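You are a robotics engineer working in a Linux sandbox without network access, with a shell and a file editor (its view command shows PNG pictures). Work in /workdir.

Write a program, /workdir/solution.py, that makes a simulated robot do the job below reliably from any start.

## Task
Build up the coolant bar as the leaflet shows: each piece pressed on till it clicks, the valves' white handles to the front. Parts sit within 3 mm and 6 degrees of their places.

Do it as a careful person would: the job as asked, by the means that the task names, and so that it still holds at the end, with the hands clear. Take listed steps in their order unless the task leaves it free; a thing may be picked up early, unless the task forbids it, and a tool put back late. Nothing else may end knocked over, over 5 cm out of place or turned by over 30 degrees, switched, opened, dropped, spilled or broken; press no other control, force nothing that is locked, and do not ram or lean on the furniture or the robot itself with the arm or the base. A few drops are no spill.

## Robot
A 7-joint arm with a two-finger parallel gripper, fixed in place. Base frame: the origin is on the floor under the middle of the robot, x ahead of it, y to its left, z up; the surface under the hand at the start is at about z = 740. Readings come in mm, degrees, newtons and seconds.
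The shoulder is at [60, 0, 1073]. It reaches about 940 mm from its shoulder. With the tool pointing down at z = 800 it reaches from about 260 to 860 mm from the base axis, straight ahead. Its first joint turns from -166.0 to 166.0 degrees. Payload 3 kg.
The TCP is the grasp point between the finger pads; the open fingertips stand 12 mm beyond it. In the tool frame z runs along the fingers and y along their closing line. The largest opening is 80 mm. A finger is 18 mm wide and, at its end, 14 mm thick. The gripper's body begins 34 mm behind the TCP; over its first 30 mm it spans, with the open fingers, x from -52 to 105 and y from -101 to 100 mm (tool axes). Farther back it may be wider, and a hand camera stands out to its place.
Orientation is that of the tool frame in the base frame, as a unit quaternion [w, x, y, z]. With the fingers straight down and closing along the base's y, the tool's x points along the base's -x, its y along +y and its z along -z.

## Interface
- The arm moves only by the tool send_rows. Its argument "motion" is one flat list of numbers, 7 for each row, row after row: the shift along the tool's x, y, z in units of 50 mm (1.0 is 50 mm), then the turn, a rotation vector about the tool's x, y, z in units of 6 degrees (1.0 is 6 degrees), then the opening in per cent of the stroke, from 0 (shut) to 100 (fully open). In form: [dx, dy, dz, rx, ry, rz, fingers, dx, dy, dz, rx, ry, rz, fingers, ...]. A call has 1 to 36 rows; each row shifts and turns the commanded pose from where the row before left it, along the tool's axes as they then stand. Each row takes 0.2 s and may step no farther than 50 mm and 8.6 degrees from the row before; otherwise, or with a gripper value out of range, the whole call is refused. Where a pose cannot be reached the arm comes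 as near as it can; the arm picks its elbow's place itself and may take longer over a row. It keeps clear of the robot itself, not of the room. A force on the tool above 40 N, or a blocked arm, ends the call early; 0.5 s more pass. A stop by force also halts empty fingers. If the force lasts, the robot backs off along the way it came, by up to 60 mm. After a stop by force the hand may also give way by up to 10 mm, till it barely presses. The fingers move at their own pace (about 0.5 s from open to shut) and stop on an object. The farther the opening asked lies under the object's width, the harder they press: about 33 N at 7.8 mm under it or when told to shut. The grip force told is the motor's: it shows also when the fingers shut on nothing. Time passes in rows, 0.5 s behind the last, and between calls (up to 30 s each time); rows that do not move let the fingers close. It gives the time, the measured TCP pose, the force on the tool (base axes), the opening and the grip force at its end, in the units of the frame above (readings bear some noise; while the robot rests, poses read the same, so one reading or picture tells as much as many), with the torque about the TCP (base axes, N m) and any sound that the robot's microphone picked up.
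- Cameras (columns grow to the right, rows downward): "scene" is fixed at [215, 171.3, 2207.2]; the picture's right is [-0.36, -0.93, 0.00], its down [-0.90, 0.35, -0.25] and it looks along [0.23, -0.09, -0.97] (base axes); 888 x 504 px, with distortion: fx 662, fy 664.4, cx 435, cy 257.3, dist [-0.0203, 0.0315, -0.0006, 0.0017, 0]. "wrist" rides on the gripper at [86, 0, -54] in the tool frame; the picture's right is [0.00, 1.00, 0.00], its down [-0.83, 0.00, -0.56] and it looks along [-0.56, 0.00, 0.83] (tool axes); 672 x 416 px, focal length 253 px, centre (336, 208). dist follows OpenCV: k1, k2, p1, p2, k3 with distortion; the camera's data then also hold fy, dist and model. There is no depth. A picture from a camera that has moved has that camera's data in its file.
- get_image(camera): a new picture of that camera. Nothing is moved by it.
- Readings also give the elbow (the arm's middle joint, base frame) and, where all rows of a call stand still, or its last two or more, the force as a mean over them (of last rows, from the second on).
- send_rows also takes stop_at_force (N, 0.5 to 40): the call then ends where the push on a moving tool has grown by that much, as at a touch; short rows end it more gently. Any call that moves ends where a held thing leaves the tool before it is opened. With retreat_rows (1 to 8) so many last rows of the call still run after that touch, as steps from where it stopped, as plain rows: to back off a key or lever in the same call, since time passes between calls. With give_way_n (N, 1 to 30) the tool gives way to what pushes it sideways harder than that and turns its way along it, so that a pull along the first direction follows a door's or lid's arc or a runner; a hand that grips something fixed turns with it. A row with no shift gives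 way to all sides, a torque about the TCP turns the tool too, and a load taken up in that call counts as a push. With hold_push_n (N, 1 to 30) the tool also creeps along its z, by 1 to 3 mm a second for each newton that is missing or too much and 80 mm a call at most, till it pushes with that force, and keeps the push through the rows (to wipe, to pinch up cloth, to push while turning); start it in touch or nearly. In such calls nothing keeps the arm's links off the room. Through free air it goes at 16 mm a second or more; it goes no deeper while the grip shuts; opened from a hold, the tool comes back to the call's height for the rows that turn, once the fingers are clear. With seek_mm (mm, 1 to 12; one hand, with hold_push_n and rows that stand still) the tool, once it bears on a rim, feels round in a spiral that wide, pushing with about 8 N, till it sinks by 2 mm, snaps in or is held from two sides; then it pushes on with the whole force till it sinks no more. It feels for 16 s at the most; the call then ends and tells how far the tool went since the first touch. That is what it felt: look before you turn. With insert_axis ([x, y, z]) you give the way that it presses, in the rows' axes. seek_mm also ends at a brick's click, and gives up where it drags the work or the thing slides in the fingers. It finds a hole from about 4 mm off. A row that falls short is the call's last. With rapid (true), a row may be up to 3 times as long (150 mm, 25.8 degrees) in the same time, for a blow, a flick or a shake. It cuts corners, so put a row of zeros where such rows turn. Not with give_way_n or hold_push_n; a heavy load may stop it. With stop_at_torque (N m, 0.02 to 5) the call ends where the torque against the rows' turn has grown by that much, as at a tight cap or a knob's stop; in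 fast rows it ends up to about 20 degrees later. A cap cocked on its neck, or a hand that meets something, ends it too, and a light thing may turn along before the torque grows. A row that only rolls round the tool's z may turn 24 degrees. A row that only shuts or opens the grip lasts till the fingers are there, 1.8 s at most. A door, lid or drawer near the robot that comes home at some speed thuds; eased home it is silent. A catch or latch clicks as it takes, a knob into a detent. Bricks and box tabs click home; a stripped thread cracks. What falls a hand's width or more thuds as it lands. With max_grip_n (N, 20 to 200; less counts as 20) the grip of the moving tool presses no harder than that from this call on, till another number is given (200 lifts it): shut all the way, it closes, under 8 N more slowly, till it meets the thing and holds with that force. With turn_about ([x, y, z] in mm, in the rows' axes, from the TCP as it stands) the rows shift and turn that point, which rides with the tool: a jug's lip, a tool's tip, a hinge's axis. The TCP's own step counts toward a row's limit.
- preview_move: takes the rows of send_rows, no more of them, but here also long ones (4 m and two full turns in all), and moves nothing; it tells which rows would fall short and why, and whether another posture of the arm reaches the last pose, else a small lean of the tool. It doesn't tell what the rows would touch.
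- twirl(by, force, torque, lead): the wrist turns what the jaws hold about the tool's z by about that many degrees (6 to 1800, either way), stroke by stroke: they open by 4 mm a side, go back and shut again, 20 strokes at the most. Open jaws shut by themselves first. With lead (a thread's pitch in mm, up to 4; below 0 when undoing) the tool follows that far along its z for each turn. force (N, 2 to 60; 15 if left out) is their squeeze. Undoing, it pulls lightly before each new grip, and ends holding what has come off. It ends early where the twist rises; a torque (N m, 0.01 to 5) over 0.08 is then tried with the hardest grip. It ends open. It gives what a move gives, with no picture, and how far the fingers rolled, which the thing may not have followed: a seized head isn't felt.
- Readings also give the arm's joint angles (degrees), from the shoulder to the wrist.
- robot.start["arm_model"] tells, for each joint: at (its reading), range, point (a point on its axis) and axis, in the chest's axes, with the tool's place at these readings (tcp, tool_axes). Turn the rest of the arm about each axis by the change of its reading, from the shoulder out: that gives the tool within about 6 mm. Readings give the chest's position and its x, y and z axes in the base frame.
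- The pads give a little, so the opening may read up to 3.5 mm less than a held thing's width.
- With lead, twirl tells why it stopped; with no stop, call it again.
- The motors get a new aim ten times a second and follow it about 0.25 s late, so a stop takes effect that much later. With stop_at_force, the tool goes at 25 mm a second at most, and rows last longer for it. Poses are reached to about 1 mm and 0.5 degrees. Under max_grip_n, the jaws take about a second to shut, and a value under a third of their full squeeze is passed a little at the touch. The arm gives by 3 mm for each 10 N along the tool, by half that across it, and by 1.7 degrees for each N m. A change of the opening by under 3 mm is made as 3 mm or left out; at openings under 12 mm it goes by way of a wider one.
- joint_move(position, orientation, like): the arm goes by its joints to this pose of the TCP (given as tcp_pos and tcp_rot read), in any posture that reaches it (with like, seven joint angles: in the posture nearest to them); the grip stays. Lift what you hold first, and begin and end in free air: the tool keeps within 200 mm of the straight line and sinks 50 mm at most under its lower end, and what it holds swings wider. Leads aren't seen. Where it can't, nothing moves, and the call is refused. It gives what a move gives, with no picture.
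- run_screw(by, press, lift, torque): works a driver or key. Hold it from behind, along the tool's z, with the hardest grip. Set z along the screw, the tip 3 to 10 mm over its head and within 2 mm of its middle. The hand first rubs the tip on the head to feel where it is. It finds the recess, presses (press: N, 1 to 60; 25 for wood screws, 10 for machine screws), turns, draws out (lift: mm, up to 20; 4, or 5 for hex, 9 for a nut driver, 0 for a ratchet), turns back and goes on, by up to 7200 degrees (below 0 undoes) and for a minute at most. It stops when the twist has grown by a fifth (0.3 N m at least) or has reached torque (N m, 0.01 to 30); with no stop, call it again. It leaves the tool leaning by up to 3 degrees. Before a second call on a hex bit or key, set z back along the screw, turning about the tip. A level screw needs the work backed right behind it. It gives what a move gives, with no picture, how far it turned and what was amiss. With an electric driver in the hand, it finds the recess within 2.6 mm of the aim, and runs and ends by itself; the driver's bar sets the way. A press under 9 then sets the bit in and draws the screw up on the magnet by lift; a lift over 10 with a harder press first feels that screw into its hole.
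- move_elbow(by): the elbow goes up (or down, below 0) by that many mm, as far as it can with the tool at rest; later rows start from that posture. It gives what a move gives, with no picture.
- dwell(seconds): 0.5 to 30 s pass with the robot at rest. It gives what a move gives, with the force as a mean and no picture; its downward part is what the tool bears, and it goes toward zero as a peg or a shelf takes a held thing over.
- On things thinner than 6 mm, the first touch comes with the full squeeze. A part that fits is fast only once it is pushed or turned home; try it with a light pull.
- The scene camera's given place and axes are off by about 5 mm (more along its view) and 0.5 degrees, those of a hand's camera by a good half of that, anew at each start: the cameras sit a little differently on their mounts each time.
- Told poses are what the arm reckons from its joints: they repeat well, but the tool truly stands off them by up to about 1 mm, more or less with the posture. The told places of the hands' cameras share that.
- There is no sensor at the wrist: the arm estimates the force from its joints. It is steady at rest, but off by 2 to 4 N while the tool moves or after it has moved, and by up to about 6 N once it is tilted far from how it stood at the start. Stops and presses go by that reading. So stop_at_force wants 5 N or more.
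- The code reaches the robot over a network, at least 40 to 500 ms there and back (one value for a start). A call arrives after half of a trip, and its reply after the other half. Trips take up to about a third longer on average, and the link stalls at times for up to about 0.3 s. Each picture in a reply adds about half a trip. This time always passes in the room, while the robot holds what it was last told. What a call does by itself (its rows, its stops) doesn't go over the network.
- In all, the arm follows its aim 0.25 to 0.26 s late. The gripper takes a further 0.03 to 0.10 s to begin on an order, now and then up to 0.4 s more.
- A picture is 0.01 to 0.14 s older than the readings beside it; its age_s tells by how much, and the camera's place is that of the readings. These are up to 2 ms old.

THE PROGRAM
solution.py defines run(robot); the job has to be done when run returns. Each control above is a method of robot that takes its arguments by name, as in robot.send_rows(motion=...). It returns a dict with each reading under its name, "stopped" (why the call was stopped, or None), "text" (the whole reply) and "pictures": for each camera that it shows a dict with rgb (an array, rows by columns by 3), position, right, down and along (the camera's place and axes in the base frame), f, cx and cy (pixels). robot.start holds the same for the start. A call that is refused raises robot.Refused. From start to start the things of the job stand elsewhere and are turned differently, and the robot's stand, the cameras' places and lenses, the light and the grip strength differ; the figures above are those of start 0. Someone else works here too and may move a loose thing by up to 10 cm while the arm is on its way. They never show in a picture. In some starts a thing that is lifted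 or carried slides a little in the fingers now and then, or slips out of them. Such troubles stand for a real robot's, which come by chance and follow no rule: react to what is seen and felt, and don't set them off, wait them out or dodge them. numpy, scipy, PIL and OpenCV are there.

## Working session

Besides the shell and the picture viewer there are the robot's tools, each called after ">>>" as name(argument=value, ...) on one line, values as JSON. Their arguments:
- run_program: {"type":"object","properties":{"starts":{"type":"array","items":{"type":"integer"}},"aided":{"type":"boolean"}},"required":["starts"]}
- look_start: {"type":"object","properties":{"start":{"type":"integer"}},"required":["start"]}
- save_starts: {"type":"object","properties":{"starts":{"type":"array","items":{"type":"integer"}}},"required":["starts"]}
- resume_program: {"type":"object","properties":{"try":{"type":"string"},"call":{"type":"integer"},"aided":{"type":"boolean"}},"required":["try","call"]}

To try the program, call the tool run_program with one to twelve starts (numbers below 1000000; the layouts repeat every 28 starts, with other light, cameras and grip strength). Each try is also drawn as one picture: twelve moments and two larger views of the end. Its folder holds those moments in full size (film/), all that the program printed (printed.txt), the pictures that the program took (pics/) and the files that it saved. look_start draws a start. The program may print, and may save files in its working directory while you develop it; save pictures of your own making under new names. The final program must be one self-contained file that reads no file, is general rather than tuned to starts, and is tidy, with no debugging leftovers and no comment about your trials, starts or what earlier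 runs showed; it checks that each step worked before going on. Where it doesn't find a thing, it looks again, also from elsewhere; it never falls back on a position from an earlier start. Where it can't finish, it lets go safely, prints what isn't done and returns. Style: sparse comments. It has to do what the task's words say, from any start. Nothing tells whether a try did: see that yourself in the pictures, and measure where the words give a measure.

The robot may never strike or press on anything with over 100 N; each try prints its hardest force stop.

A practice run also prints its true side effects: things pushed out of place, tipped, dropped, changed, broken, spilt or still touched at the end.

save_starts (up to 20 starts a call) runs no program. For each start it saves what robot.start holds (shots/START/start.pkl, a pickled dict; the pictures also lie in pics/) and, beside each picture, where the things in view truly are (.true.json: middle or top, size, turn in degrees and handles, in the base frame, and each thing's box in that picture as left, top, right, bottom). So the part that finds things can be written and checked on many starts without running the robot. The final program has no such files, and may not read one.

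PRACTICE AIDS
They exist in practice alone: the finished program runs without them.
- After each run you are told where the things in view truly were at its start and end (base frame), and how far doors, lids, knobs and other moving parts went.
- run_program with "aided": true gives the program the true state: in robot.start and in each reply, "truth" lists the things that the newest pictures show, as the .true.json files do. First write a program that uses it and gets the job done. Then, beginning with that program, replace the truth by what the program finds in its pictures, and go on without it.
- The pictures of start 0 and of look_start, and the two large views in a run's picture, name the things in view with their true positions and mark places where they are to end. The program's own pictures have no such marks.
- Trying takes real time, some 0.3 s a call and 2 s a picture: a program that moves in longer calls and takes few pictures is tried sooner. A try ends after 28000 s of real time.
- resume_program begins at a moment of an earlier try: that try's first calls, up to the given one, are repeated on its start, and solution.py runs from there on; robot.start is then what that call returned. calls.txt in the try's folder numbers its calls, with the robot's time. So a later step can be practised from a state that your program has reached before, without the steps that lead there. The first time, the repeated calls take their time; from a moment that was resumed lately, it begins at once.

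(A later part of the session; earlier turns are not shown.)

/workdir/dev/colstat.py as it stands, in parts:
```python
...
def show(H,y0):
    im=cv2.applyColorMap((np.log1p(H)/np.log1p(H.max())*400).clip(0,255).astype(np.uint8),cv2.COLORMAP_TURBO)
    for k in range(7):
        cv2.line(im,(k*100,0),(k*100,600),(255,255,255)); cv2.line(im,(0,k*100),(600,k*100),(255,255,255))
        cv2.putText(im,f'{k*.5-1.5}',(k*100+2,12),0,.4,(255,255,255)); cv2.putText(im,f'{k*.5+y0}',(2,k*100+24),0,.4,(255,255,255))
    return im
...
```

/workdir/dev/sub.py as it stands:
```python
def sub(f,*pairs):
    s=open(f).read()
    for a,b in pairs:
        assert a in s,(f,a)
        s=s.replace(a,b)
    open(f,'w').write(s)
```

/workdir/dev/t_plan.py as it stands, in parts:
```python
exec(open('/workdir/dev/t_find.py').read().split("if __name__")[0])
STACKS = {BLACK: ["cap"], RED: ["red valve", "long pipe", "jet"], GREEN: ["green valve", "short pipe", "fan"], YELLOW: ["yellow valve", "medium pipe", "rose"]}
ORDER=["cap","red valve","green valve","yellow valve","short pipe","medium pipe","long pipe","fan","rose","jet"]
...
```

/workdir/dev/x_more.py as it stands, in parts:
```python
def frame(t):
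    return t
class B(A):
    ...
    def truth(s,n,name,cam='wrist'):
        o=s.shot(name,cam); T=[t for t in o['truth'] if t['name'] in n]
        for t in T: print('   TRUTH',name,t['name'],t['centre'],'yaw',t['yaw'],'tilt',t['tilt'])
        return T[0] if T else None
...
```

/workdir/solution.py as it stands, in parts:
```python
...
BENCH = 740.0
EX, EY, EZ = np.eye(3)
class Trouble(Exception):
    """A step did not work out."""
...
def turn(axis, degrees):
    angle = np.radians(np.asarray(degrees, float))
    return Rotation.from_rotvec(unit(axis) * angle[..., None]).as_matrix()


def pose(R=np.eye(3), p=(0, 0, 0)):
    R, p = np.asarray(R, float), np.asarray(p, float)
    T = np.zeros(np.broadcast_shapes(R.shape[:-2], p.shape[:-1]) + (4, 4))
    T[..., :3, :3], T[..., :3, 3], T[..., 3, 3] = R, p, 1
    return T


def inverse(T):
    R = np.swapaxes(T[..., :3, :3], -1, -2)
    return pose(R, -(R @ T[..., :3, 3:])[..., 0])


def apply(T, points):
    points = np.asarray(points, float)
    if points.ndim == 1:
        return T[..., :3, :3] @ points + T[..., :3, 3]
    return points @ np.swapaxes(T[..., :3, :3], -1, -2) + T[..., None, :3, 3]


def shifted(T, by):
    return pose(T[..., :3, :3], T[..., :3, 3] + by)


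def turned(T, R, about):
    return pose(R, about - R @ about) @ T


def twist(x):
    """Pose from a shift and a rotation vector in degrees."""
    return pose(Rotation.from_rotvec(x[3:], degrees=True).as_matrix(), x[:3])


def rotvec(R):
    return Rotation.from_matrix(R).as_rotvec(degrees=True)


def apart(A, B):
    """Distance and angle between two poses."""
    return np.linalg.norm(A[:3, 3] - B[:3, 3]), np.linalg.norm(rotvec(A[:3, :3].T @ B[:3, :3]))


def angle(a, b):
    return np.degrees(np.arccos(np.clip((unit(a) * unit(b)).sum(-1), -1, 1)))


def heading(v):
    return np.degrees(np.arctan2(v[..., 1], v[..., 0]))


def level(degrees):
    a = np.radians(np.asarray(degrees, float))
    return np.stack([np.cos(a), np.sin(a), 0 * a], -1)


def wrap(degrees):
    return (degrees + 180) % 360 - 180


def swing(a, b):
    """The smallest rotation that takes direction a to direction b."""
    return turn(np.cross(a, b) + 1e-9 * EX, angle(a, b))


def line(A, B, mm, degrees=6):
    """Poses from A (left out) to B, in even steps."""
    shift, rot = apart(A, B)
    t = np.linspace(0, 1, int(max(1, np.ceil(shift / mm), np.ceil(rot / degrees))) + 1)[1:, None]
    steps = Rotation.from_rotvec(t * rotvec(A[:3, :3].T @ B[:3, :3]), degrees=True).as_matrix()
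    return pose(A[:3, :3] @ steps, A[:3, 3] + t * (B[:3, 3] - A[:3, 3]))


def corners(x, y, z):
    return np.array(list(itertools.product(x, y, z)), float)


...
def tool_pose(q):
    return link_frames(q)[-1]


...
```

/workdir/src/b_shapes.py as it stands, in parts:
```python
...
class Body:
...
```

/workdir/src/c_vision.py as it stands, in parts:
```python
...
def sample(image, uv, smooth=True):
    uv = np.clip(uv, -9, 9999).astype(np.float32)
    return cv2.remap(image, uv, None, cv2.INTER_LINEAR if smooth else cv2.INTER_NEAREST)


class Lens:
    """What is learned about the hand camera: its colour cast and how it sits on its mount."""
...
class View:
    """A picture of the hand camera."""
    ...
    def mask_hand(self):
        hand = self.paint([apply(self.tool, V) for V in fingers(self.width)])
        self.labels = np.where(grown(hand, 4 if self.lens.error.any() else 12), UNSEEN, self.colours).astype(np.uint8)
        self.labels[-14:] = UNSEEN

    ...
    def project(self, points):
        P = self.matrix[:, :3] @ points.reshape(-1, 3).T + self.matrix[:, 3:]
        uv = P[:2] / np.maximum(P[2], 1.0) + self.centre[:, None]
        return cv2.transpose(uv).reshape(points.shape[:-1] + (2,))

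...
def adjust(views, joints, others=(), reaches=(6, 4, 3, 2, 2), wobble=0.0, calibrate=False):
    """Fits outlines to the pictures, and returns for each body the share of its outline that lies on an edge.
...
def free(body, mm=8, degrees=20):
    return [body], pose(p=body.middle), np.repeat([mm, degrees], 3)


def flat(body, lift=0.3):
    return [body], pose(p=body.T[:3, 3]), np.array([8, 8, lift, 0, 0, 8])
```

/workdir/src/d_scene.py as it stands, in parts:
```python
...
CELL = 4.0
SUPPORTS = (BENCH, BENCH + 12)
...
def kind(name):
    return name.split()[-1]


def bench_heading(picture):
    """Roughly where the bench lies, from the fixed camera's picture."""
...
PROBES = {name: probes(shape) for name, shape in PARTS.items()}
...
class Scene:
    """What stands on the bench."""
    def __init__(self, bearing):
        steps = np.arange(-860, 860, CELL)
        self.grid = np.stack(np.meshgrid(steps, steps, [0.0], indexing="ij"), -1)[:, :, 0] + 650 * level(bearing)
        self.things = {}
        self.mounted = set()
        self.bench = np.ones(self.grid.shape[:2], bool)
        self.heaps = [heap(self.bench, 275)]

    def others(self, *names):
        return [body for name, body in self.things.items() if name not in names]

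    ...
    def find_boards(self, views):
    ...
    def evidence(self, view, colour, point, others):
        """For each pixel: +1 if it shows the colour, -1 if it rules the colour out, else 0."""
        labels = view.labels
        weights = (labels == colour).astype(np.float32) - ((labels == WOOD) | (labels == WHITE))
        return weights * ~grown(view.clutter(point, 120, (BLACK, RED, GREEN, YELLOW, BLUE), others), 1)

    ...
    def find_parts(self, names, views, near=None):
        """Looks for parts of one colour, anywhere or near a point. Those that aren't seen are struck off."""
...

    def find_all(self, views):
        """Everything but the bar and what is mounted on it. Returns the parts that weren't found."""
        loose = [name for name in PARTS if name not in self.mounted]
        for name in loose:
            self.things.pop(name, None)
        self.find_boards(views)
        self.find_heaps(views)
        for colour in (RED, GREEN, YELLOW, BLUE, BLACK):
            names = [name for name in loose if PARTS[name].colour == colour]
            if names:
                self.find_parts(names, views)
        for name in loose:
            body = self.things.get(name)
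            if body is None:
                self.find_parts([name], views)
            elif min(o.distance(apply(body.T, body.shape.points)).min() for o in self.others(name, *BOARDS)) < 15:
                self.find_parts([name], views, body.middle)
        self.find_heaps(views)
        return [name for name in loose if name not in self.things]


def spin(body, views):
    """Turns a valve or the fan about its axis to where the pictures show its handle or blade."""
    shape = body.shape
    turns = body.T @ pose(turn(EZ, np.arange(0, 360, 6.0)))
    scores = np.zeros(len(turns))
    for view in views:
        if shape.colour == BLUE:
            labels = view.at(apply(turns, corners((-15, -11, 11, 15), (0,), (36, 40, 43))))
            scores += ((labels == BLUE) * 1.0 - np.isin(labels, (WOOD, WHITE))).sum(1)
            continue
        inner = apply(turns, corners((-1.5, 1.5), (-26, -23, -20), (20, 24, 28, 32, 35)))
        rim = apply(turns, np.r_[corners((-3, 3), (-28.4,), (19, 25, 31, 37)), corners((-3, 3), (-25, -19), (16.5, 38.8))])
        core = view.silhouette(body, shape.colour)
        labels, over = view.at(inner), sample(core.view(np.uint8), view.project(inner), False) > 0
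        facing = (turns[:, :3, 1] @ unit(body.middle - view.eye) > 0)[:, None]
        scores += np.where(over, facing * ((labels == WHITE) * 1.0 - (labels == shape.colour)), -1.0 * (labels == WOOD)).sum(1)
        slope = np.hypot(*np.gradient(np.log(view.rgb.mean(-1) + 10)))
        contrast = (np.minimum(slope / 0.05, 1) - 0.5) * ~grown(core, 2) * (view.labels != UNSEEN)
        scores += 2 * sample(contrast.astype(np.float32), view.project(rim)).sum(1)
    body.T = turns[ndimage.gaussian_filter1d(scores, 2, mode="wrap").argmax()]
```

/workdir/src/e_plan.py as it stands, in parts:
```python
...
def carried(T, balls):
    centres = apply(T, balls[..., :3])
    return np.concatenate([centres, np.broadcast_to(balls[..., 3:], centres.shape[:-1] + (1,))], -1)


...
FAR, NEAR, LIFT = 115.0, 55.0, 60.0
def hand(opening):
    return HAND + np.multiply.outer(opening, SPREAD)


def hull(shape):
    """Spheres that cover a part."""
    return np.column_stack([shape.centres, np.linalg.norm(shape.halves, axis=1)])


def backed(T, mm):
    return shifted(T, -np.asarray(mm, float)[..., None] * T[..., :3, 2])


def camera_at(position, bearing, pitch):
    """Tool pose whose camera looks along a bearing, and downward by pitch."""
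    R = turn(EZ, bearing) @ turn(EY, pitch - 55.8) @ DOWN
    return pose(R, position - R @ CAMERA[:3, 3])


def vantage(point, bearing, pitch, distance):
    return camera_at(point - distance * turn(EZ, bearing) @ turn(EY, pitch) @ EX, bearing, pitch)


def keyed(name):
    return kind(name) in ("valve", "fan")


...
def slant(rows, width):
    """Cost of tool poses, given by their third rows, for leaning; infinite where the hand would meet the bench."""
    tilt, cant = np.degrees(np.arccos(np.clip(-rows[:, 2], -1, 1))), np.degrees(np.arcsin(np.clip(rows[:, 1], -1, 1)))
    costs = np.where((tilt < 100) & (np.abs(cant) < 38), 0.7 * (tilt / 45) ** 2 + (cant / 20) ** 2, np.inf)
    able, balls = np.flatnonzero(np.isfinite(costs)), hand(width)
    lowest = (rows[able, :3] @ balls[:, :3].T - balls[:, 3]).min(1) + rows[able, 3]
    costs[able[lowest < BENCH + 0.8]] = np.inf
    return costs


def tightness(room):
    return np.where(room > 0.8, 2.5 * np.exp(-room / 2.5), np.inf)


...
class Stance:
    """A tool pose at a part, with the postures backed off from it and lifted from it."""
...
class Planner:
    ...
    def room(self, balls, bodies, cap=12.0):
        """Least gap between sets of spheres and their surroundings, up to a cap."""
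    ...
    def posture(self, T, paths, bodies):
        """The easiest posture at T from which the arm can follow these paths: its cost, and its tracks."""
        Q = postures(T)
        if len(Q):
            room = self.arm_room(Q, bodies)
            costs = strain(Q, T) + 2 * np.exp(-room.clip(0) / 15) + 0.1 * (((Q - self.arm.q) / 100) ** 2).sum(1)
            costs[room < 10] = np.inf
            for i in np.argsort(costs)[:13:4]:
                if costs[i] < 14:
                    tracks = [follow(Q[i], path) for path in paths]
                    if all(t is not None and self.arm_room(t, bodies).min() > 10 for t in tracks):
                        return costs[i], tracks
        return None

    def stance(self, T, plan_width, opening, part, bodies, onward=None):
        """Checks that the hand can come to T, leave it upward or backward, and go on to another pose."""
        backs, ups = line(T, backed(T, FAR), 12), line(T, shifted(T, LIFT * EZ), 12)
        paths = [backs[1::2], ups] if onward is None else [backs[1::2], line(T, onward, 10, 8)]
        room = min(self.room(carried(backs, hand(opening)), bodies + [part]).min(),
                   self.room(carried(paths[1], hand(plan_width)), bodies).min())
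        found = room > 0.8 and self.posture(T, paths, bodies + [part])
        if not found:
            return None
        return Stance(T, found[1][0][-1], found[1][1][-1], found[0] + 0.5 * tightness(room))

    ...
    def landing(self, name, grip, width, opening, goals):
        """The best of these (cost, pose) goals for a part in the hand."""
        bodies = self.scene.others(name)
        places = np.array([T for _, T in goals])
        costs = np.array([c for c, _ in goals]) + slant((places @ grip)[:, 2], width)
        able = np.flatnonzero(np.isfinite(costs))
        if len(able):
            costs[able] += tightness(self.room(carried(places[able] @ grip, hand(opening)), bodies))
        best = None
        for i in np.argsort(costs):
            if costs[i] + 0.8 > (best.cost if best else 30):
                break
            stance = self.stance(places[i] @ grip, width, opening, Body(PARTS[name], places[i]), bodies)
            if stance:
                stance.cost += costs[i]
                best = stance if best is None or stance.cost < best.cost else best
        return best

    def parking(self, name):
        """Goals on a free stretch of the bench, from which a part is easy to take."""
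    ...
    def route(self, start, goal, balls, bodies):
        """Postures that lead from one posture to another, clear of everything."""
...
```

View /workdir/v/m.png

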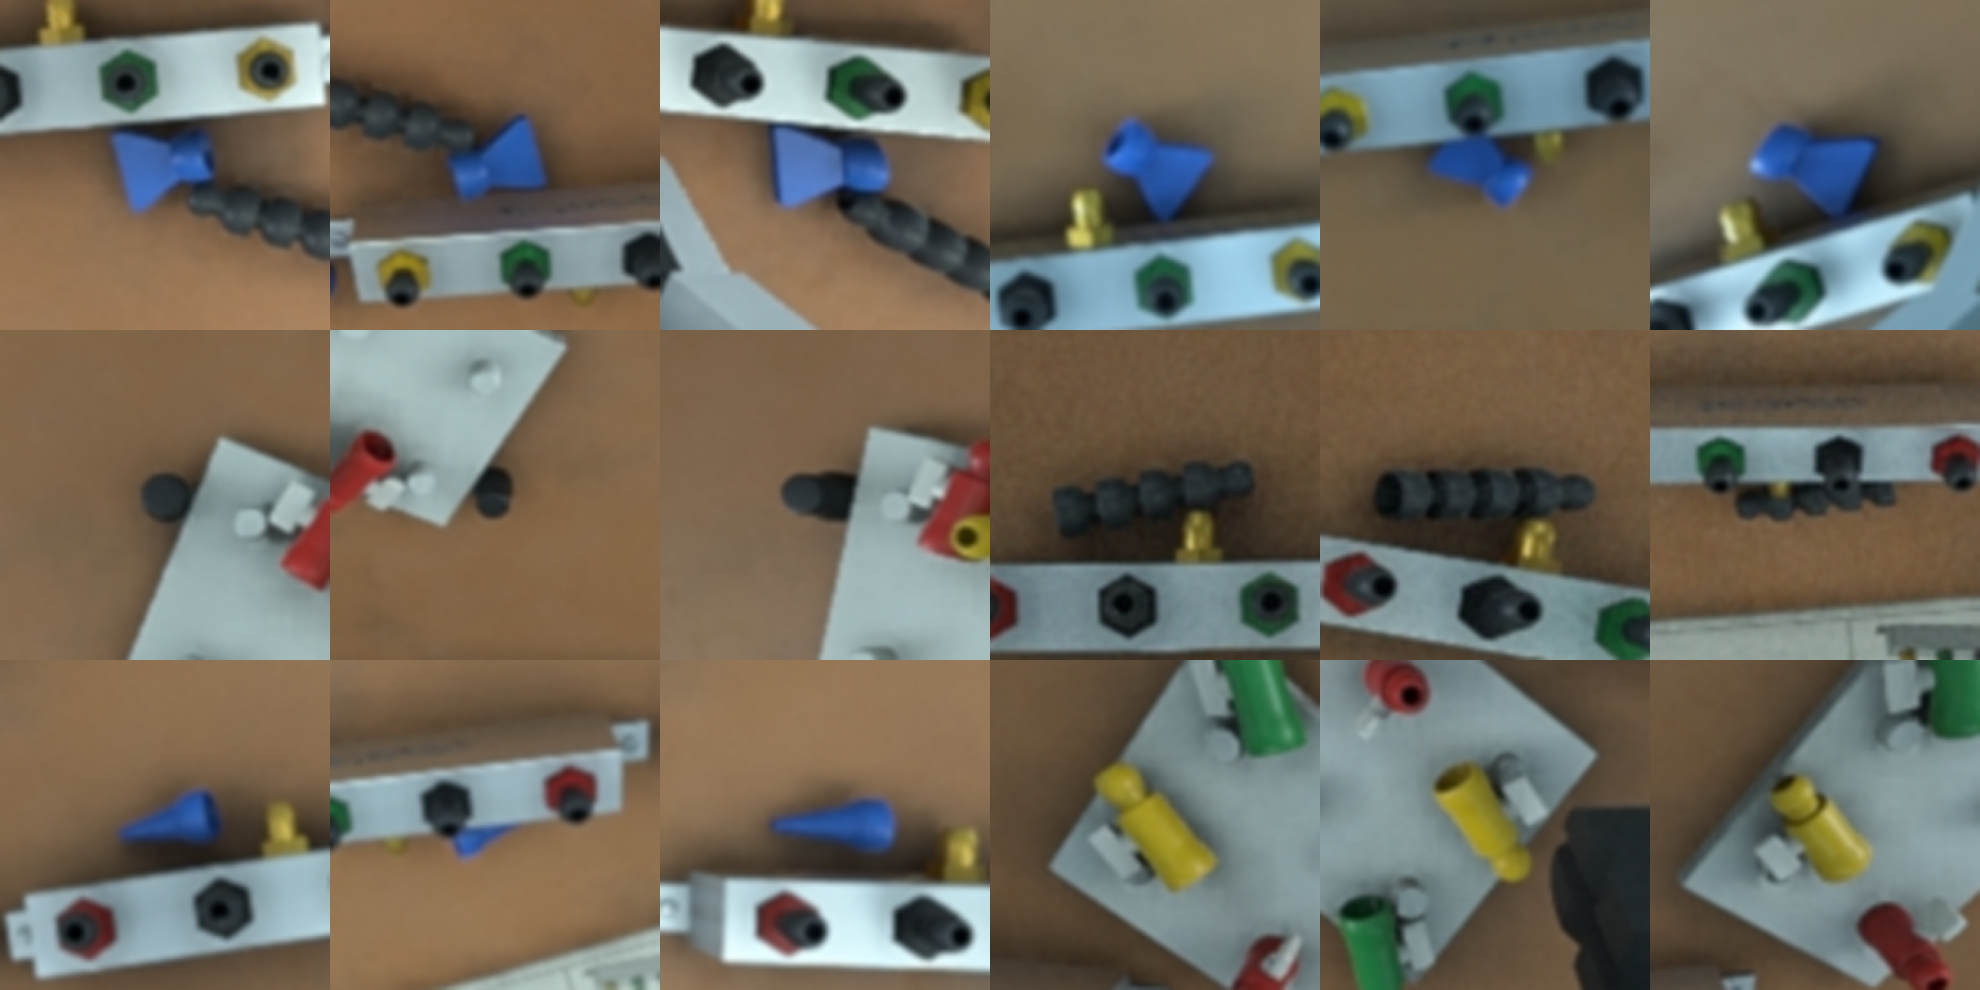

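```bash
cd /workdir; python3 - <<'E'
exec(open('dev/sub.py').read())
sub('src/e_plan.py',
('''        able = np.flatnonzero(np.isfinite(costs))
        if len(able):
            costs[able] += tightness(self.room(carried(places[able] @ grip, hand(opening)), bodies))
''','''        able = np.flatnonzero(np.isfinite(costs))
        if len(able):
            costs[able] += tightness(self.room(carried(places[able] @ grip, hand(opening)), bodies)) - costs.min()
'''),
("follow these paths: its cost, and its tracks.","follow these paths: its cost, itself and the paths' ends."),
("return costs[i], tracks","return costs[i], Q[i], [track[-1] for track in tracks]"),
("return Stance(T, found[1][0][-1], found[1][1][-1], found[0] + 0.5 * tightness(room))","return Stance(T, *found[2], found[0] + 0.5 * tightness(room))"),
("def stance(self, T, plan_width, opening","def stance(self, T, width, opening"),("hand(plan_width)","hand(width)"))
sub('src/d_scene.py',
('''    def find_all(self, views):''','''    def ground(self, name, views):
        """Sets a part that was found near the bench or a board right on it, and fits it again."""
        body = self.things[name]
        X = apply(body.T, body.shape.points)
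        lowest = X[X[:, 2].argmin()]
        on_board = any(self.things[n].distance(lowest[None])[0] < 3 for n in BOARDS if n in self.things)
        rise = SUPPORTS[int(on_board and lowest[2] > BENCH + 6)] - lowest[2]
        if abs(rise) < 3.5:
            ray = body.middle - views[-1].eye
            shift = rise * EZ + rise * (ray - ray[2] * EZ) / min(ray[2], -0.5 * np.linalg.norm(ray))
            body.T = shifted(body.T, shift)
            joint = [body], pose(p=lowest + shift), np.array([2, 2, 0.05, 3, 3, 3])
            adjust(views, [joint], self.others(name), (3, 2, 2))

    def disturbed(self, view, point):
        """Whether a loose thing near a point is no longer where it was."""
        for name, body in self.things.items():
            if name == "bar" or name in self.mounted or np.linalg.norm(body.middle - point) > 130 + body.shape.span:
                continue
            if name in BOARDS:
                top = corners(*[np.linspace(6 - half, half - 6, 12) for half in body.shape.halves[0, :2]], (12,))
                labels = view.at(apply(body.T, top)[None])
                gone, there = (labels == WOOD).sum(), (labels == WHITE).sum() / 6
            else:
                weights = self.evidence(view, body.shape.colour, body.middle, self.others(name))
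                votes = sample(weights, view.project(apply(body.T, PROBES[name][0])[None]), False)
                gone, there = (votes < 0).sum() / 2, (votes > 0).sum()
            if gone > max(there, 12):
                return True
        return False

    def find_all(self, views):'''),
('''def spin(body, views):''','''def seek(name, poses, views):
    """The one of these poses at which a part best fills its colour in the pictures."""
    colour, (fill, rim), scores = PARTS[name].colour, PROBES[name], np.zeros(len(poses))
    for view in views:
        inner, outer = view.at(apply(poses, fill)), view.at(apply(poses, rim))
        scores += ((inner == colour) * 1.0 - np.isin(inner, (WOOD, WHITE))).mean(1) - 0.3 * (outer == colour).mean(1)
    return poses[scores.argmax()]


def spin(body, views):'''))
E
cat > src/f_arm.py <<'E'


# ---------------------------------------------------------------- moving

class Arm:
    """The latest readings, and the pose that the robot has been told to hold: its aim."""

    def __init__(self, robot):
        self.robot, self.opening, self.clicked = robot, 80.0, False
        self.read(robot.start)
        self.aim = self.T

    def read(self, reply):
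        w, x, y, z = reply["tcp_rot"]
        self.T = pose(Rotation.from_quat([x, y, z, w]).as_matrix(), reply["tcp_pos"])
        self.q, self.force, self.width = np.array(reply["joint angles"]), np.array(reply["force"]), reply["width"]
        self.clicked |= any(row.startswith("heard") and "snap" in row for row in reply.get("text", "").splitlines())
        self.stopped = reply.get("stopped")
        if self.stopped:
            self.aim = self.T

    def call(self, control, aim, **arguments):
        try:
            reply = getattr(self.robot, control)(**arguments)
        except self.robot.Refused as refusal:
            raise Trouble(f"a move was refused: {refusal}")
        self.aim = aim
        self.read(reply)
        if self.stopped and "stop_at_force" not in arguments:
            raise Trouble(f"a move was stopped: {self.stopped}")

    def send(self, path, **options):
        """Leads the aim along these poses."""
        for first in range(0, len(path), 36):
            part = path[first:first + 36]
            steps = inverse(np.concatenate([self.aim[None], part[:-1]])) @ part
            rows = np.column_stack([steps[:, :3, 3] / 50, rotvec(steps[:, :3, :3]) / 6,
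                                    np.full(len(part), min(self.opening / 0.8, 100))])
            self.call("send_rows", part[-1], motion=rows.ravel().tolist(), **options)
            if self.stopped:
                return

    def aim_for(self, T):
        return pose(T[:3, :3] @ self.T[:3, :3].T @ self.aim[:3, :3], T[:3, 3] + self.aim[:3, 3] - self.T[:3, 3])

    def move(self, T, mm=20, **options):
        """Goes straight to T, by so many mm a row."""
        self.send(line(self.aim, self.aim_for(T), mm, min(mm, 6)), **options)
        if not self.stopped and apart(self.T, T)[0] > 8:
            self.aim = self.T
            raise Trouble("the arm fell short")

    def settle(self, T, mm=12):
        for _ in range(3):
            self.move(T, mm)
            shift, rot = apart(self.T, T)
            if shift < 0.45 and rot < 0.35:
                break

    def grip(self, opening):
        if opening != self.opening:
            self.opening = opening
            self.send(np.array([self.aim] * 2))

    def travel(self, route):
        """Goes through these postures, in steps short enough to keep to the line between them."""
        for goal in route:
            count = int(np.ceil((np.abs(goal - self.q) / (45, 40, 45, 45, 60, 60, 75)).max()))
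            for q in np.linspace(self.q, goal, count + 1)[1:]:
                T = tool_pose(q)
                x, y, z, w = Rotation.from_matrix(T[:3, :3]).as_quat().tolist()
                self.call("joint_move", T, position=T[:3, 3].tolist(), orientation=[w, x, y, z], like=q.tolist())
        self.call("dwell", self.aim, seconds=0.5)

    def press(self, home):
        """Pushes straight down toward a tool pose until there is a click, then takes the load off."""
        free_aim, idle = self.aim_for(home), self.force[2]
        lead, height = np.zeros(6), self.T[2, 3] - home[2, 3]
        self.clicked = False
        while not self.clicked:
            push = self.force[2] - idle
            if push > 33 or self.T[2, 3] < home[2, 3] - 5 or height < -30:
                break
            height -= 2.5 if push < 10 else 1.5
            lead += 0.7 * np.r_[(home - self.T)[:2, 3], 0, rotvec(home[:3, :3] @ self.T[:3, :3].T)]
            lead = np.clip(lead, -0.6 - 0.15 * max(push, 0), 0.6 + 0.15 * max(push, 0))
            aim = pose(twist(lead)[:3, :3] @ free_aim[:3, :3], free_aim[:3, 3] + lead[:3] + height * EZ)
            self.send(line(self.aim, aim, 1.3))
        rest = self.T[2, 3] - home[2, 3] + 0.03 * (self.force[2] - idle)
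        self.send(line(self.aim, shifted(free_aim, rest * EZ), 3))
        return self.clicked
E
cat > src/g_job.py <<'E'


# ---------------------------------------------------------------- the job

STACKS = {BLACK: ["cap"], RED: ["red valve", "long pipe", "jet"], GREEN: ["green valve", "short pipe", "fan"],
          YELLOW: ["yellow valve", "medium pipe", "rose"]}
STEPS = [["cap"], ["red valve", "green valve", "yellow valve"], ["short pipe", "medium pipe", "long pipe"],
         ["fan", "rose", "jet"]]
PORT_OF = {name: port for port, stack in STACKS.items() for name in stack}

# Camera stations: mm ahead of the robot and left of the bar's middle, height, bearing and pitch.
OVERVIEW = [(430, -35, 1130, 0, 56), (430, 295, 1130, 15, 56), (720, 305, 1170, 190, 90), (720, -35, 1170, 180, 90),
            (720, -375, 1170, 170, 90), (430, -365, 1130, -15, 56)]
OUTSKIRTS = [(500, -600, 1130, -40, 70), (330, -250, 1130, -20, 85), (330, 0, 1130, 0, 85), (330, 250, 1130, 20, 85),
             (500, 550, 1130, 40, 70), (650, 150, 1130, 30, 56), (650, -200, 1130, -30, 56)]


@dataclass
class Load:
    name: str
    grip: np.ndarray
    width: float
    opening: float


class Job:
    def __init__(self, robot):
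        self.robot, self.arm, self.lens, self.load = robot, Arm(robot), None, None
        self.bearing = bench_heading(robot.start["pictures"]["scene"])
        self.scene = Scene(self.bearing)
        self.things, self.mounted = self.scene.things, self.scene.mounted
        self.planner = Planner(self.scene, self.arm)
        self.shunned = {name: [] for name in PARTS}

    # ---- where things belong

    def place(self, name):
        stack = STACKS[PORT_OF[name]]
        rise = sum(PARTS[below].length - SEAT - 6.6 for below in stack[:stack.index(name)])
        return self.things["bar"].T @ pose(p=(PORTS[PORT_OF[name]], 0, PORT_HEIGHT + rise))

    def goals(self, name):
        period = {"valve": 360, "fan": 180}.get(kind(name), 15)
        return [(1.5 * (yaw % period > 0), self.place(name) @ pose(turn(EZ, yaw))) for yaw in range(0, 360, 15)]

    def stack(self, port):
        return [name for name in STACKS[port] if name in self.mounted]

    def righted(self, name, keep_spin=False):
        """The pose that a mounted part should have, at the height that it has."""
        T, place = self.things[name].T, self.place(name)
        R = swing(T[:3, 2], EZ) @ T[:3, :3]
        if keyed(name) and not keep_spin:
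            flipped = name == "fan" and R[:, 0] @ place[:3, 0] < 0
            R = place[:3, :3] @ turn(EZ, 180 * flipped)
        ball = apply(T, SEAT * EZ)
        return pose(R, np.r_[place[:2, 3], ball[2] - SEAT])

    def misfit(self, name):
        """How far a mounted part is off its place, as a share of what is let pass."""
        T, right, shape = self.things[name].T, self.righted(name), PARTS[name]
        carries = kind(name) in ("valve", "pipe")
        point = EZ * (shape.length - 6.6) if carries else shape.middle
        offset = np.linalg.norm(apply(T, point) - apply(right, point))
        return max(offset / (1.2 if carries else 1.6), apart(T, right)[1] / 3.2)

    # ---- moving and looking

    def travel(self, q):
        balls, bodies = hand(self.arm.width), self.scene.others()
        if self.load:
            balls = np.r_[balls, carried(inverse(self.load.grip), hull(PARTS[self.load.name]))]
        self.arm.travel(self.planner.route(self.arm.q, q, balls, bodies))

    def view(self):
        picture = self.robot.get_image(camera="wrist")["pictures"]["wrist"]
        self.lens = self.lens or Lens(picture["rgb"])
        return View(picture, self.arm.width, self.lens)

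    def look(self, choices):
        """A picture from the first of these tool poses that is within easy reach, in a list; or none."""
        bodies = self.scene.others()
        for limit in (3, 14):
            for T in choices:
                if self.planner.room(carried(T[None], hand(80)), bodies, 20)[0] > 15:
                    found = self.planner.posture(T, [], bodies)
                    if found and found[0] < limit:
                        self.travel(found[1])
                        return [self.view()]
        return []

    def tour(self, stations):
        bar, views = self.things["bar"].T, []
        for ahead, left, height, bearing, pitch in stations:
            spot = bar[:3, 1] * ahead + bar[:3, 0] * (bar[:3, 0] @ bar[:3, 3] - left)
            views += self.look([camera_at(spot * scale + height * EZ, heading(bar[:3, 1]) + bearing, pitch)
                                for scale in (1, 0.92, 0.84)])
        return views

    def find_bar(self):
        for aside in (0, 30, -30, 60, -60, 100, -100, 140, -140):
            bearing = self.bearing + aside
            views = self.look([camera_at(level(bearing) * 430 + 1130 * EZ, bearing, 56)])
            if views and self.scene.find_bar(views):
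                self.scene.centre_on(heading(self.things["bar"].middle))
                return
        raise Trouble("the bar was not found")

    def calibrate(self, views):
        joints = [free(body) if name in PARTS else flat(body, 0.4) for name, body in self.things.items()]
        adjust(views, joints, self.scene.others(), (6, 4, 3, 2, 2), wobble=0.4, calibrate=True)
        for view in views:
            view.mask_hand()

    def first_survey(self):
        self.find_bar()
        views = self.tour(OVERVIEW)
        self.scene.find_bar(views)
        self.scene.find_boards(views)
        self.calibrate(views)
        self.scene.find_all(views)
        top, back = apply(self.things["bar"].T, PORT_HEIGHT * EZ), heading(self.things["bar"].T[:3, 1])
        for bearing, pitch in ((-75, 56), (0, 30), (75, 56), (180, 80)):
            views += self.look([vantage(top, back + bearing + aside, pitch, distance)
                                for distance in (190, 240, 300) for aside in (0, 15, -15)])
        self.calibrate(views)
        self.survey(views)

    def survey(self, views=None):
        """Finds all loose things anew."""
        self.arm.grip(80)
        views = views or self.tour(OVERVIEW)
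        if self.scene.find_all(views):
            self.scene.find_all(views + self.tour(OUTSKIRTS))

    # ---- the stacks on the bar

    def fit_stack(self, port, views, lift=0.3):
        """Fits a stack as a chain of ball joints, with the pictures tied to the bar. Returns each part's share."""
        names = self.stack(port)
        bodies = [self.things[name] for name in names]
        joints = [([self.things["bar"]], pose(), np.zeros(6))]
        for i, name in enumerate(names):
            spread = np.array([0.03, 0.03, lift, 5, 5, 10 * keyed(name)])
            joints.append((bodies[i:], pose(p=apply(bodies[i].T, SEAT * EZ)), spread))
        return adjust(views, joints, self.scene.others(), (7, 5, 3, 2, 2), wobble=1.0)[1:]

    def rechain(self, port, views=()):
        """Seats each part of a stack on the ball below it; with views, at the tilt that they show."""
        ball = apply(self.things["bar"].T, (PORTS[port], 0, PORT_HEIGHT + SEAT))
        for name in self.stack(port):
            body = self.things[name]
            body.T = shifted(body.T, ball - apply(body.T, SEAT * EZ))
            if views:
                leans = corners(np.arange(-40, 41, 2.5), np.arange(-40, 41, 2.5), (0,))
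                R = turn(leans + 1e-6 * EX, np.linalg.norm(leans, axis=1)) @ swing(body.T[:3, 2], EZ) @ body.T[:3, :3]
                body.T = seek(name, pose(R, ball - SEAT * R[:, :, 2]), views)
                if keyed(name):
                    spin(body, views)
            ball = apply(body.T, (body.shape.length - 6.6) * EZ)

    def inspect(self, port):
        """Measures a stack from two sides. Parts that are not seated on it no longer count as mounted."""
        names = self.stack(port)
        top = apply(self.place(names[-1]), PARTS[names[-1]].length * EZ)
        span, back = top[2] - BENCH - 40, heading(self.things["bar"].T[:3, 1])
        self.arm.grip(80)
        views = []
        for side in np.array([1, -1]) * (np.sign(self.arm.T[:3, 0] @ self.things["bar"].T[:3, 0]) or 1):
            views += self.look([vantage(top - span * 0.4 * EZ, back + side * bearing, pitch, 125 + 0.45 * span + extra)
                                for extra in (0, 40, 90) for pitch in (36, 48) for bearing in (42, 28, 56)])
        if not views:
            raise Trouble("a stack could not be looked at")
        self.rechain(port)
        if min(self.fit_stack(port, views)) < 0.6:
            self.rechain(port, views)
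            self.fit_stack(port, views)
        before = [self.things[name].T for name in names]
        shares = self.fit_stack(port, views, lift=4)
        loose = [share < 0.3 or self.things[name].T[2, 3] - T[2, 3] > 3.5 for name, share, T in zip(names, shares, before)]
        for name, T in zip(names, before):
            self.things[name].T = T
        if any(loose):
            self.mounted -= set(names[loose.index(True):])
            raise Trouble(f"the {names[loose.index(True)]} is not seated")

    def straighten(self, name, keep_spin):
        """Steers the gripped part of a stack to its place, by sight."""
        body = self.things[name]
        for _ in range(3):
            view = self.view()
            if self.fit_stack(PORT_OF[name], [view])[-1] < 0.45:
                break
            right = self.righted(name, keep_spin)
            ends = np.outer((SEAT, body.shape.length), EZ)
            if np.linalg.norm(apply(right, ends) - apply(body.T, ends), axis=1).max() < 0.6 and apart(right, body.T)[1] < 1.2:
                break
            self.steer(name, right, view.shift)

    def steer(self, name, T, shift):
        body = self.things[name]
        goal = shifted(T @ inverse(body.T) @ shifted(self.arm.T, shift), -shift)
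        self.arm.move(goal, 3)
        body.T = T
        names = self.stack(PORT_OF[name])
        if names.index(name):
            below = self.things[names[names.index(name) - 1]]
            foot = apply(below.T, SEAT * EZ)
            below.T = turned(below.T, swing(below.T[:3, 2], apply(T, SEAT * EZ) - foot), foot)
        self.rechain(PORT_OF[name])

    def trim(self, name):
        """Grips a mounted part again and sets it right."""
        right, body = self.righted(name), self.things[name]
        plan = self.planner.plan(name, nudge=right @ inverse(body.T), shun=self.shunned[name])
        if plan is None:
            raise Trouble(f"the {name} can't be reached to set it right")
        self.shunned[name].append(plan.start.T)
        self.arm.grip(plan.opening)
        self.travel(plan.start.back)
        self.arm.move(backed(plan.start.T, NEAR))
        shift = self.anchor(self.view(), PORT_OF[name])
        self.close_on(name, plan, shift)
        self.steer(name, right, shift)
        self.straighten(name, False)
        self.let_go(plan.opening)

    def true_up(self, port):
        for _ in range(5):
            self.inspect(port)
            worst = [name for name in self.stack(port) if self.misfit(name) > 1]
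            if not worst:
                return
            self.trim(worst[0])
        self.inspect(port)

    def anchor(self, view, port):
        """How far the hand truly is off its told place, judged by the bar and a stack on it."""
        bodies = [self.things[name] for name in ["bar"] + self.stack(port)]
        others = self.scene.others()
        if self.load:
            others.append(Body(PARTS[self.load.name], view.tool @ inverse(self.load.grip)))
        adjust([view], [(bodies, pose(), np.zeros(6))], others, (6, 4, 3, 2), wobble=0.7)
        return view.shift

    # ---- taking and putting

    def close_on(self, name, plan, shift=np.zeros(3)):
        arm, T = self.arm, shifted(plan.start.T, -shift)
        arm.grip(plan.opening)
        arm.settle(backed(T, 24))
        arm.move(T, 5, stop_at_force=10)
        if apart(arm.T, T)[0] > 3:
            raise Trouble(f"the fingers met something on their way to the {name}")
        arm.grip(0)
        if abs(arm.width - plan.width + 0.5) > 2.8:
            self.let_go(plan.opening)
            raise Trouble(f"the grip missed the {name}")

    def let_go(self, opening):
        self.arm.grip(opening)
        self.load = None
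        self.arm.move(backed(self.arm.T, 25), 8)
        self.arm.move(backed(self.arm.T, FAR - 25))

    def watch(self, name, plan):
        """Two pictures on the way in, to check a loose part and its neighbours."""
        self.arm.grip(plan.opening)
        self.travel(plan.start.back)
        views, middle = [], self.things[name].middle
        for distance in (FAR, NEAR):
            if views:
                self.arm.move(backed(plan.start.T, distance))
            views.append(self.view())
            if self.scene.disturbed(views[-1], middle):
                raise Trouble("something has been moved")
        self.scene.find_parts([name], views, middle)
        if name not in self.things:
            raise Trouble(f"the {name} is not where it was")
        self.scene.ground(name, views)

    def take(self, name, plan, goals):
        """Picks a part up. Returns False if, seen from close by, it can't be taken to these goals."""
        for _ in range(3):
            self.watch(name, plan)
            earlier, plan = plan, self.planner.plan(name, goals, like=plan.start.T, shun=self.shunned[name])
            shift, rot = apart(plan.start.T, earlier.start.T) if plan else (np.inf, np.inf)
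            if shift < 16 and rot < 20:
                break
            self.arm.move(backed(earlier.start.T, FAR))
            if plan is None:
                return False
        else:
            raise Trouble(f"the {name} could not be made out")
        self.shunned[name].append(plan.start.T)
        self.arm.move(backed(plan.start.T, NEAR))
        self.close_on(name, plan)
        self.load = Load(name, plan.grip, plan.width, plan.opening)
        del self.things[name]
        self.arm.move(shifted(self.arm.T, LIFT * EZ), 10)
        return True

    def in_hand(self, view):
        """Where the tool is in the held part's frame."""
        load, tool = self.load, view.tool
        if self.arm.width < load.width - 7:
            raise Trouble(f"the {load.name} has slipped out")
        body, pads = Body(PARTS[load.name], tool @ inverse(load.grip)), backed(tool, -4)

        def fit():
            joints = [([body], pads, np.array([2, 0.7, 2, 2, 8, 2])), ([body], body.T, np.r_[np.zeros(5), 8 * keyed(load.name)])]
            return adjust([view], joints, (), (10, 7, 5, 3, 2, 2))[0]

        if fit() < 0.6:
            slides = np.array([twist((x, 0, z, 0, tilt, 0)) for x, z, tilt in
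                               corners(np.arange(-12, 13, 3), np.arange(-9, 13, 3), np.arange(-50, 51, 5))])
            body.T = seek(load.name, pads @ slides @ inverse(pads) @ tool @ inverse(load.grip), [view])
            if fit() < 0.35:
                raise Trouble(f"the {load.name} can't be made out in the hand")
        return inverse(body.T) @ tool

    def carry(self, goals):
        """Brings the held part over one of these goals, and returns that."""
        load = self.load
        for _ in range(3):
            stance = self.planner.landing(load.name, load.grip, load.width, load.opening, goals)
            if stance is None:
                break
            self.travel(stance.up)
            goal, grip = stance.T @ inverse(load.grip), self.in_hand(self.view())
            shift, rot = apart(grip, load.grip)
            if shift < 4 and rot < 8:
                load.grip = grip
                return goal
            load.grip = grip
        raise Trouble(f"the {load.name} can't be set down as it is held")

    def mount(self):
        """Presses the held part onto its ball."""
        arm, load, name = self.arm, self.load, self.load.name
        home, below = self.carry(self.goals(name)), self.stack(PORT_OF[name])
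        if below:
            body = self.things[below[-1]]
            home = pose(home[:3, :3], apply(body.T, (body.shape.length - 6.6) * EZ) - SEAT * EZ)
        arm.move(shifted(home @ load.grip, 24 * EZ), 12)
        view = self.view()
        load.grip = self.in_hand(view)
        T = shifted(home @ load.grip, -self.anchor(view, PORT_OF[name]))
        arm.settle(shifted(T, 13 * EZ), 6)
        if not arm.press(T):
            arm.move(shifted(arm.T, LIFT * EZ), 5)
            raise Trouble(f"the {name} did not click")
        self.things[name] = Body(PARTS[name], home)
        self.mounted.add(name)
        self.load, self.shunned[name] = None, []
        self.straighten(name, apart(home, self.righted(name))[1] > 10)
        self.let_go(load.opening)

    def park(self):
        """Puts the held part down on a free stretch of the bench."""
        arm, load = self.arm, self.load
        goal = self.carry(self.planner.parking(load.name))
        arm.move(shifted(goal @ load.grip, 12 * EZ), 10)
        arm.move(goal @ load.grip, 3, stop_at_force=7)
        self.things[load.name] = Body(PARTS[load.name], arm.T @ inverse(load.grip))
        self.shunned[load.name] = []
        self.let_go(load.opening)

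    def relocate(self, name):
        goals = self.planner.parking(name)
        plan = self.planner.plan(name, goals, shun=self.shunned[name])
        if plan and self.take(name, plan, goals):
            self.park()
        return plan is not None

    # ---- the order of work

    def advance(self, names):
        """Mounts one of these parts, or makes one of them easier to take."""
        if any(name not in self.things for name in names):
            raise Trouble("a part is missing")
        for name in names:
            plan = self.planner.plan(name, self.goals(name), shun=self.shunned[name])
            if plan:
                if self.take(name, plan, self.goals(name)):
                    self.mount()
                    self.true_up(PORT_OF[name])
                return
        if not any(self.relocate(name) for name in names):
            raise Trouble(f"the {names[0]} can't be reached")

    def build(self):
        self.first_survey()
        for step in STEPS:
            for _ in range(8):
                names = [name for name in step if name not in self.mounted]
                if names:
                    self.advance(names)


def run(robot):
    Job(robot).build()
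E
python3 - <<'E'
exec(open('/workdir/dev/sub.py').read())
sub('/workdir/src/d_scene.py',
('''        steps = np.arange(-860, 860, CELL)
        self.grid = np.stack(np.meshgrid(steps, steps, [0.0], indexing="ij"), -1)[:, :, 0] + 650 * level(bearing)
        self.things = {}
''','''        self.centre_on(bearing)
        self.things = {}
'''),
('''    def others(self''','''    def centre_on(self, bearing):
        steps = np.arange(-860, 860, CELL)
        self.grid = np.stack(np.meshgrid(steps, steps, [0.0], indexing="ij"), -1)[:, :, 0] + 650 * level(bearing)

    def others(self'''))
E
cat > dev/hook.py <<'E'


# DEV HOOK
import pickle as _pk, time as _tm, traceback as _tb, os as _os
np.set_printoptions(precision=1, suppress=True, linewidth=200)
_TN = {'cap': 'blanking cap', 'jet': 'jet nozzle', 'fan': 'fan nozzle', 'rose': 'rose nozzle', **{f'{c} pipe': f'{c} jointed pipe' for c in ('long', 'short', 'medium')}}
class _D: log = None; truth = {}; t = 0; n = 0; depth = 0; calls = 0; job = None
def _log(*a): print(f'{_D.t:6.0f} c{_D.calls}', ' ' * _D.depth, *a, file=_D.log, flush=True)
class _Proxy:
    def __init__(s, r): s._r = r; s.start = r.start; s.Refused = r.Refused
    def __getattr__(s, k):
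        f = getattr(s._r, k)
        def g(**a):
            o = f(**a); _D.calls += 1; _D.t = o.get('time', _D.t)
            if k == 'get_image':
                _D.truth = {t['name']: t for t in o.get('truth', [])}; _D.n += 1; j = _D.job
                p = dict(o['pictures']['wrist']); p['rgb'] = cv2.imencode('.png', p['rgb'], [cv2.IMWRITE_PNG_COMPRESSION, 1])[1]
                _pk.dump(dict(pic=p, truth=_D.truth, width=j.arm.width, q=j.arm.q, things={n: b.T for n, b in j.things.items()}, mounted=set(j.mounted),
                              load=j.load and vars(j.load), lens=j.lens and vars(j.lens)), open(f'v{_D.n:03d}.pkl', 'wb'))
            else:
                h = [l for l in o['text'].splitlines() if l.startswith('heard')]
                if o.get('stopped') or h or _D.verbose: _log(k, 'stopped', o.get('stopped'), h, np.array(o['tcp_pos']) - _D.ref, o['force'], o['width'])
            return o
        return g
_D.verbose = False; _D.ref = np.zeros(3)
def _vs(name, T):
    t = _D.truth.get(_TN.get(name, name))
    if t is None: return ''
    P = PARTS[name].points; e = apply(T, (P.min(0) + P.max(0)) / 2) - t['centre']
    return f'err {e} tilt {angle(T[:3, 2], EZ):.1f}/{t["tilt"]}' + (f' yaw {wrap(heading(T[:3, 0]) - t["yaw"]):.0f}' if keyed(name) and t['tilt'] < 30 else '')
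def _stk(j, port):
    B = inverse(j.things['bar'].T); out = []
    for n in j.stack(port):
        T = B @ j.things[n].T; top = apply(T, EZ * (PARTS[n].length - 6.6)) - (PORTS[port], 0, 0); t = _D.truth.get(_TN.get(n, n))
        out.append(f'{n[:3]} top{top[:2]} lean{np.degrees(T[:2, 2])}' + (f' yaw{heading(T[:3, 0]):.0f}' if keyed(n) else '') + f' m{j.misfit(n):.1f} ' + _vs(n, j.things[n].T))
    return ' | '.join(out)
def _wrap(cls, name, before=None, after=None):
    f = getattr(cls, name, None)
    if f is None: return
    def g(s, *a, **k):
        if before: _log(name, before(s, *a, **k))
        _D.depth += bool(before); t0 = _tm.process_time()
        try: r = f(s, *a, **k)
        except Trouble as e:
            if before: _log(name, 'TROUBLE', e)
            raise
        finally: _D.depth -= bool(before)
        _D.cpu = _tm.process_time() - t0
        if after: _log(name + ' ->', after(s, r, *a, **k))
        return r
    setattr(cls, name, g)
def _pl(s, p, name, *a, **k):
    if p is None: return f'{name} None {_D.cpu:.0f}s'
    return f'{name} c{p.cost:.1f}({p.start.cost:.1f},{p.end.cost:.1f}) lean{np.degrees(np.arctan2(p.grip[2, 0], -p.grip[2, 2])):.0f} z{p.grip[2, 3]:.0f} w{p.width:.0f}/{p.opening:.0f} tilt{angle(p.start.T[:3, 2], -EZ):.0f} {_D.cpu:.0f}s'
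def _pr(s, home): _D.verbose = True; _D.ref = home[:3, 3]; return f'tilt {angle(home[:3, 2], -EZ):.0f} dir {home[:2, 2]} q {s.q.round().astype(int)} idle {s.force}'
def _pe(s, r, home): _D.verbose = False; _D.ref = np.zeros(3); return f'{r} rot {rotvec(s.T[:3, :3] @ home[:3, :3].T)}'
def _ih(s, g, v):
    d = inverse(g) @ s.load.grip
    return f'v{_D.n} moved {d[:3, 3]} {rotvec(d[:3, :3])} ' + _vs(s.load.name, v.tool @ inverse(g))
_wrap(Planner, 'plan', after=_pl); _wrap(Arm, 'press', _pr, _pe)
for _n in ('take', 'trim', 'relocate', 'true_up', 'push'): _wrap(Job, _n, lambda s, n, *a, **k: n)
for _n in ('mount', 'park', 'first_survey', 'recover', 'clear_ahead'): _wrap(Job, _n, lambda s, *a: ' '.join(map(str, a)))
_wrap(Job, 'survey', lambda s, *a: '', lambda s, r, *a: f'v{_D.n} eye {s.lens.error * (1, 1, 1, 100, 100, 100)} missing {[n for n in PARTS if n not in s.things]} {_D.cpu:.0f}s')
_wrap(Job, 'watch', after=lambda s, r, n, *a: f'v{_D.n} ' + _vs(n, s.things[n].T))
_wrap(Job, 'close_on', after=lambda s, r, *a: f'w {s.arm.width} F {s.arm.force}')
_wrap(Job, 'in_hand', after=_ih); _wrap(Job, 'anchor', after=lambda s, r, *a: r)
_wrap(Job, 'fit_stack', after=lambda s, r, port, views, lift=0.3: f'v{_D.n} n{len(views)} sh{(np.array(r) * 100).astype(int)} shift{views[-1].shift} ' + (_stk(s, port) if lift < 1 else ''))
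_init = Job.__init__
def _ini(s, r): _D.job = s; _init(s, r)
Job.__init__ = _ini
_run = run
def run(robot):
    _D.log = open('log.txt', 'w')
    try: _run(_Proxy(robot))
    except Exception: _log(_tb.format_exc()); print(_tb.format_exc()[-500:])
    j = _D.job; _log('END', sorted(j.mounted)); print('t', _D.t, 'mounted', len(j.mounted))
    _pk.dump(dict(heaps=j.scene.heaps, bench=j.scene.bench, g0=j.scene.grid[0, 0], things={n: b.T for n, b in j.things.items()}), open('scene.pkl', 'wb'))
E
cat > mk.sh <<'E'
#!/bin/bash
cd /workdir; cat src/[a-y]_*.py > solution.py
[ "$1" = final ] || cat dev/hook.py >> solution.py
python3 -m py_compile solution.py && python3 -c "exec(open('solution.py').read())" && wc -l solution.py
E
chmod +x mk.sh; ./mk.sh
```

```text
1791 solution.py
```

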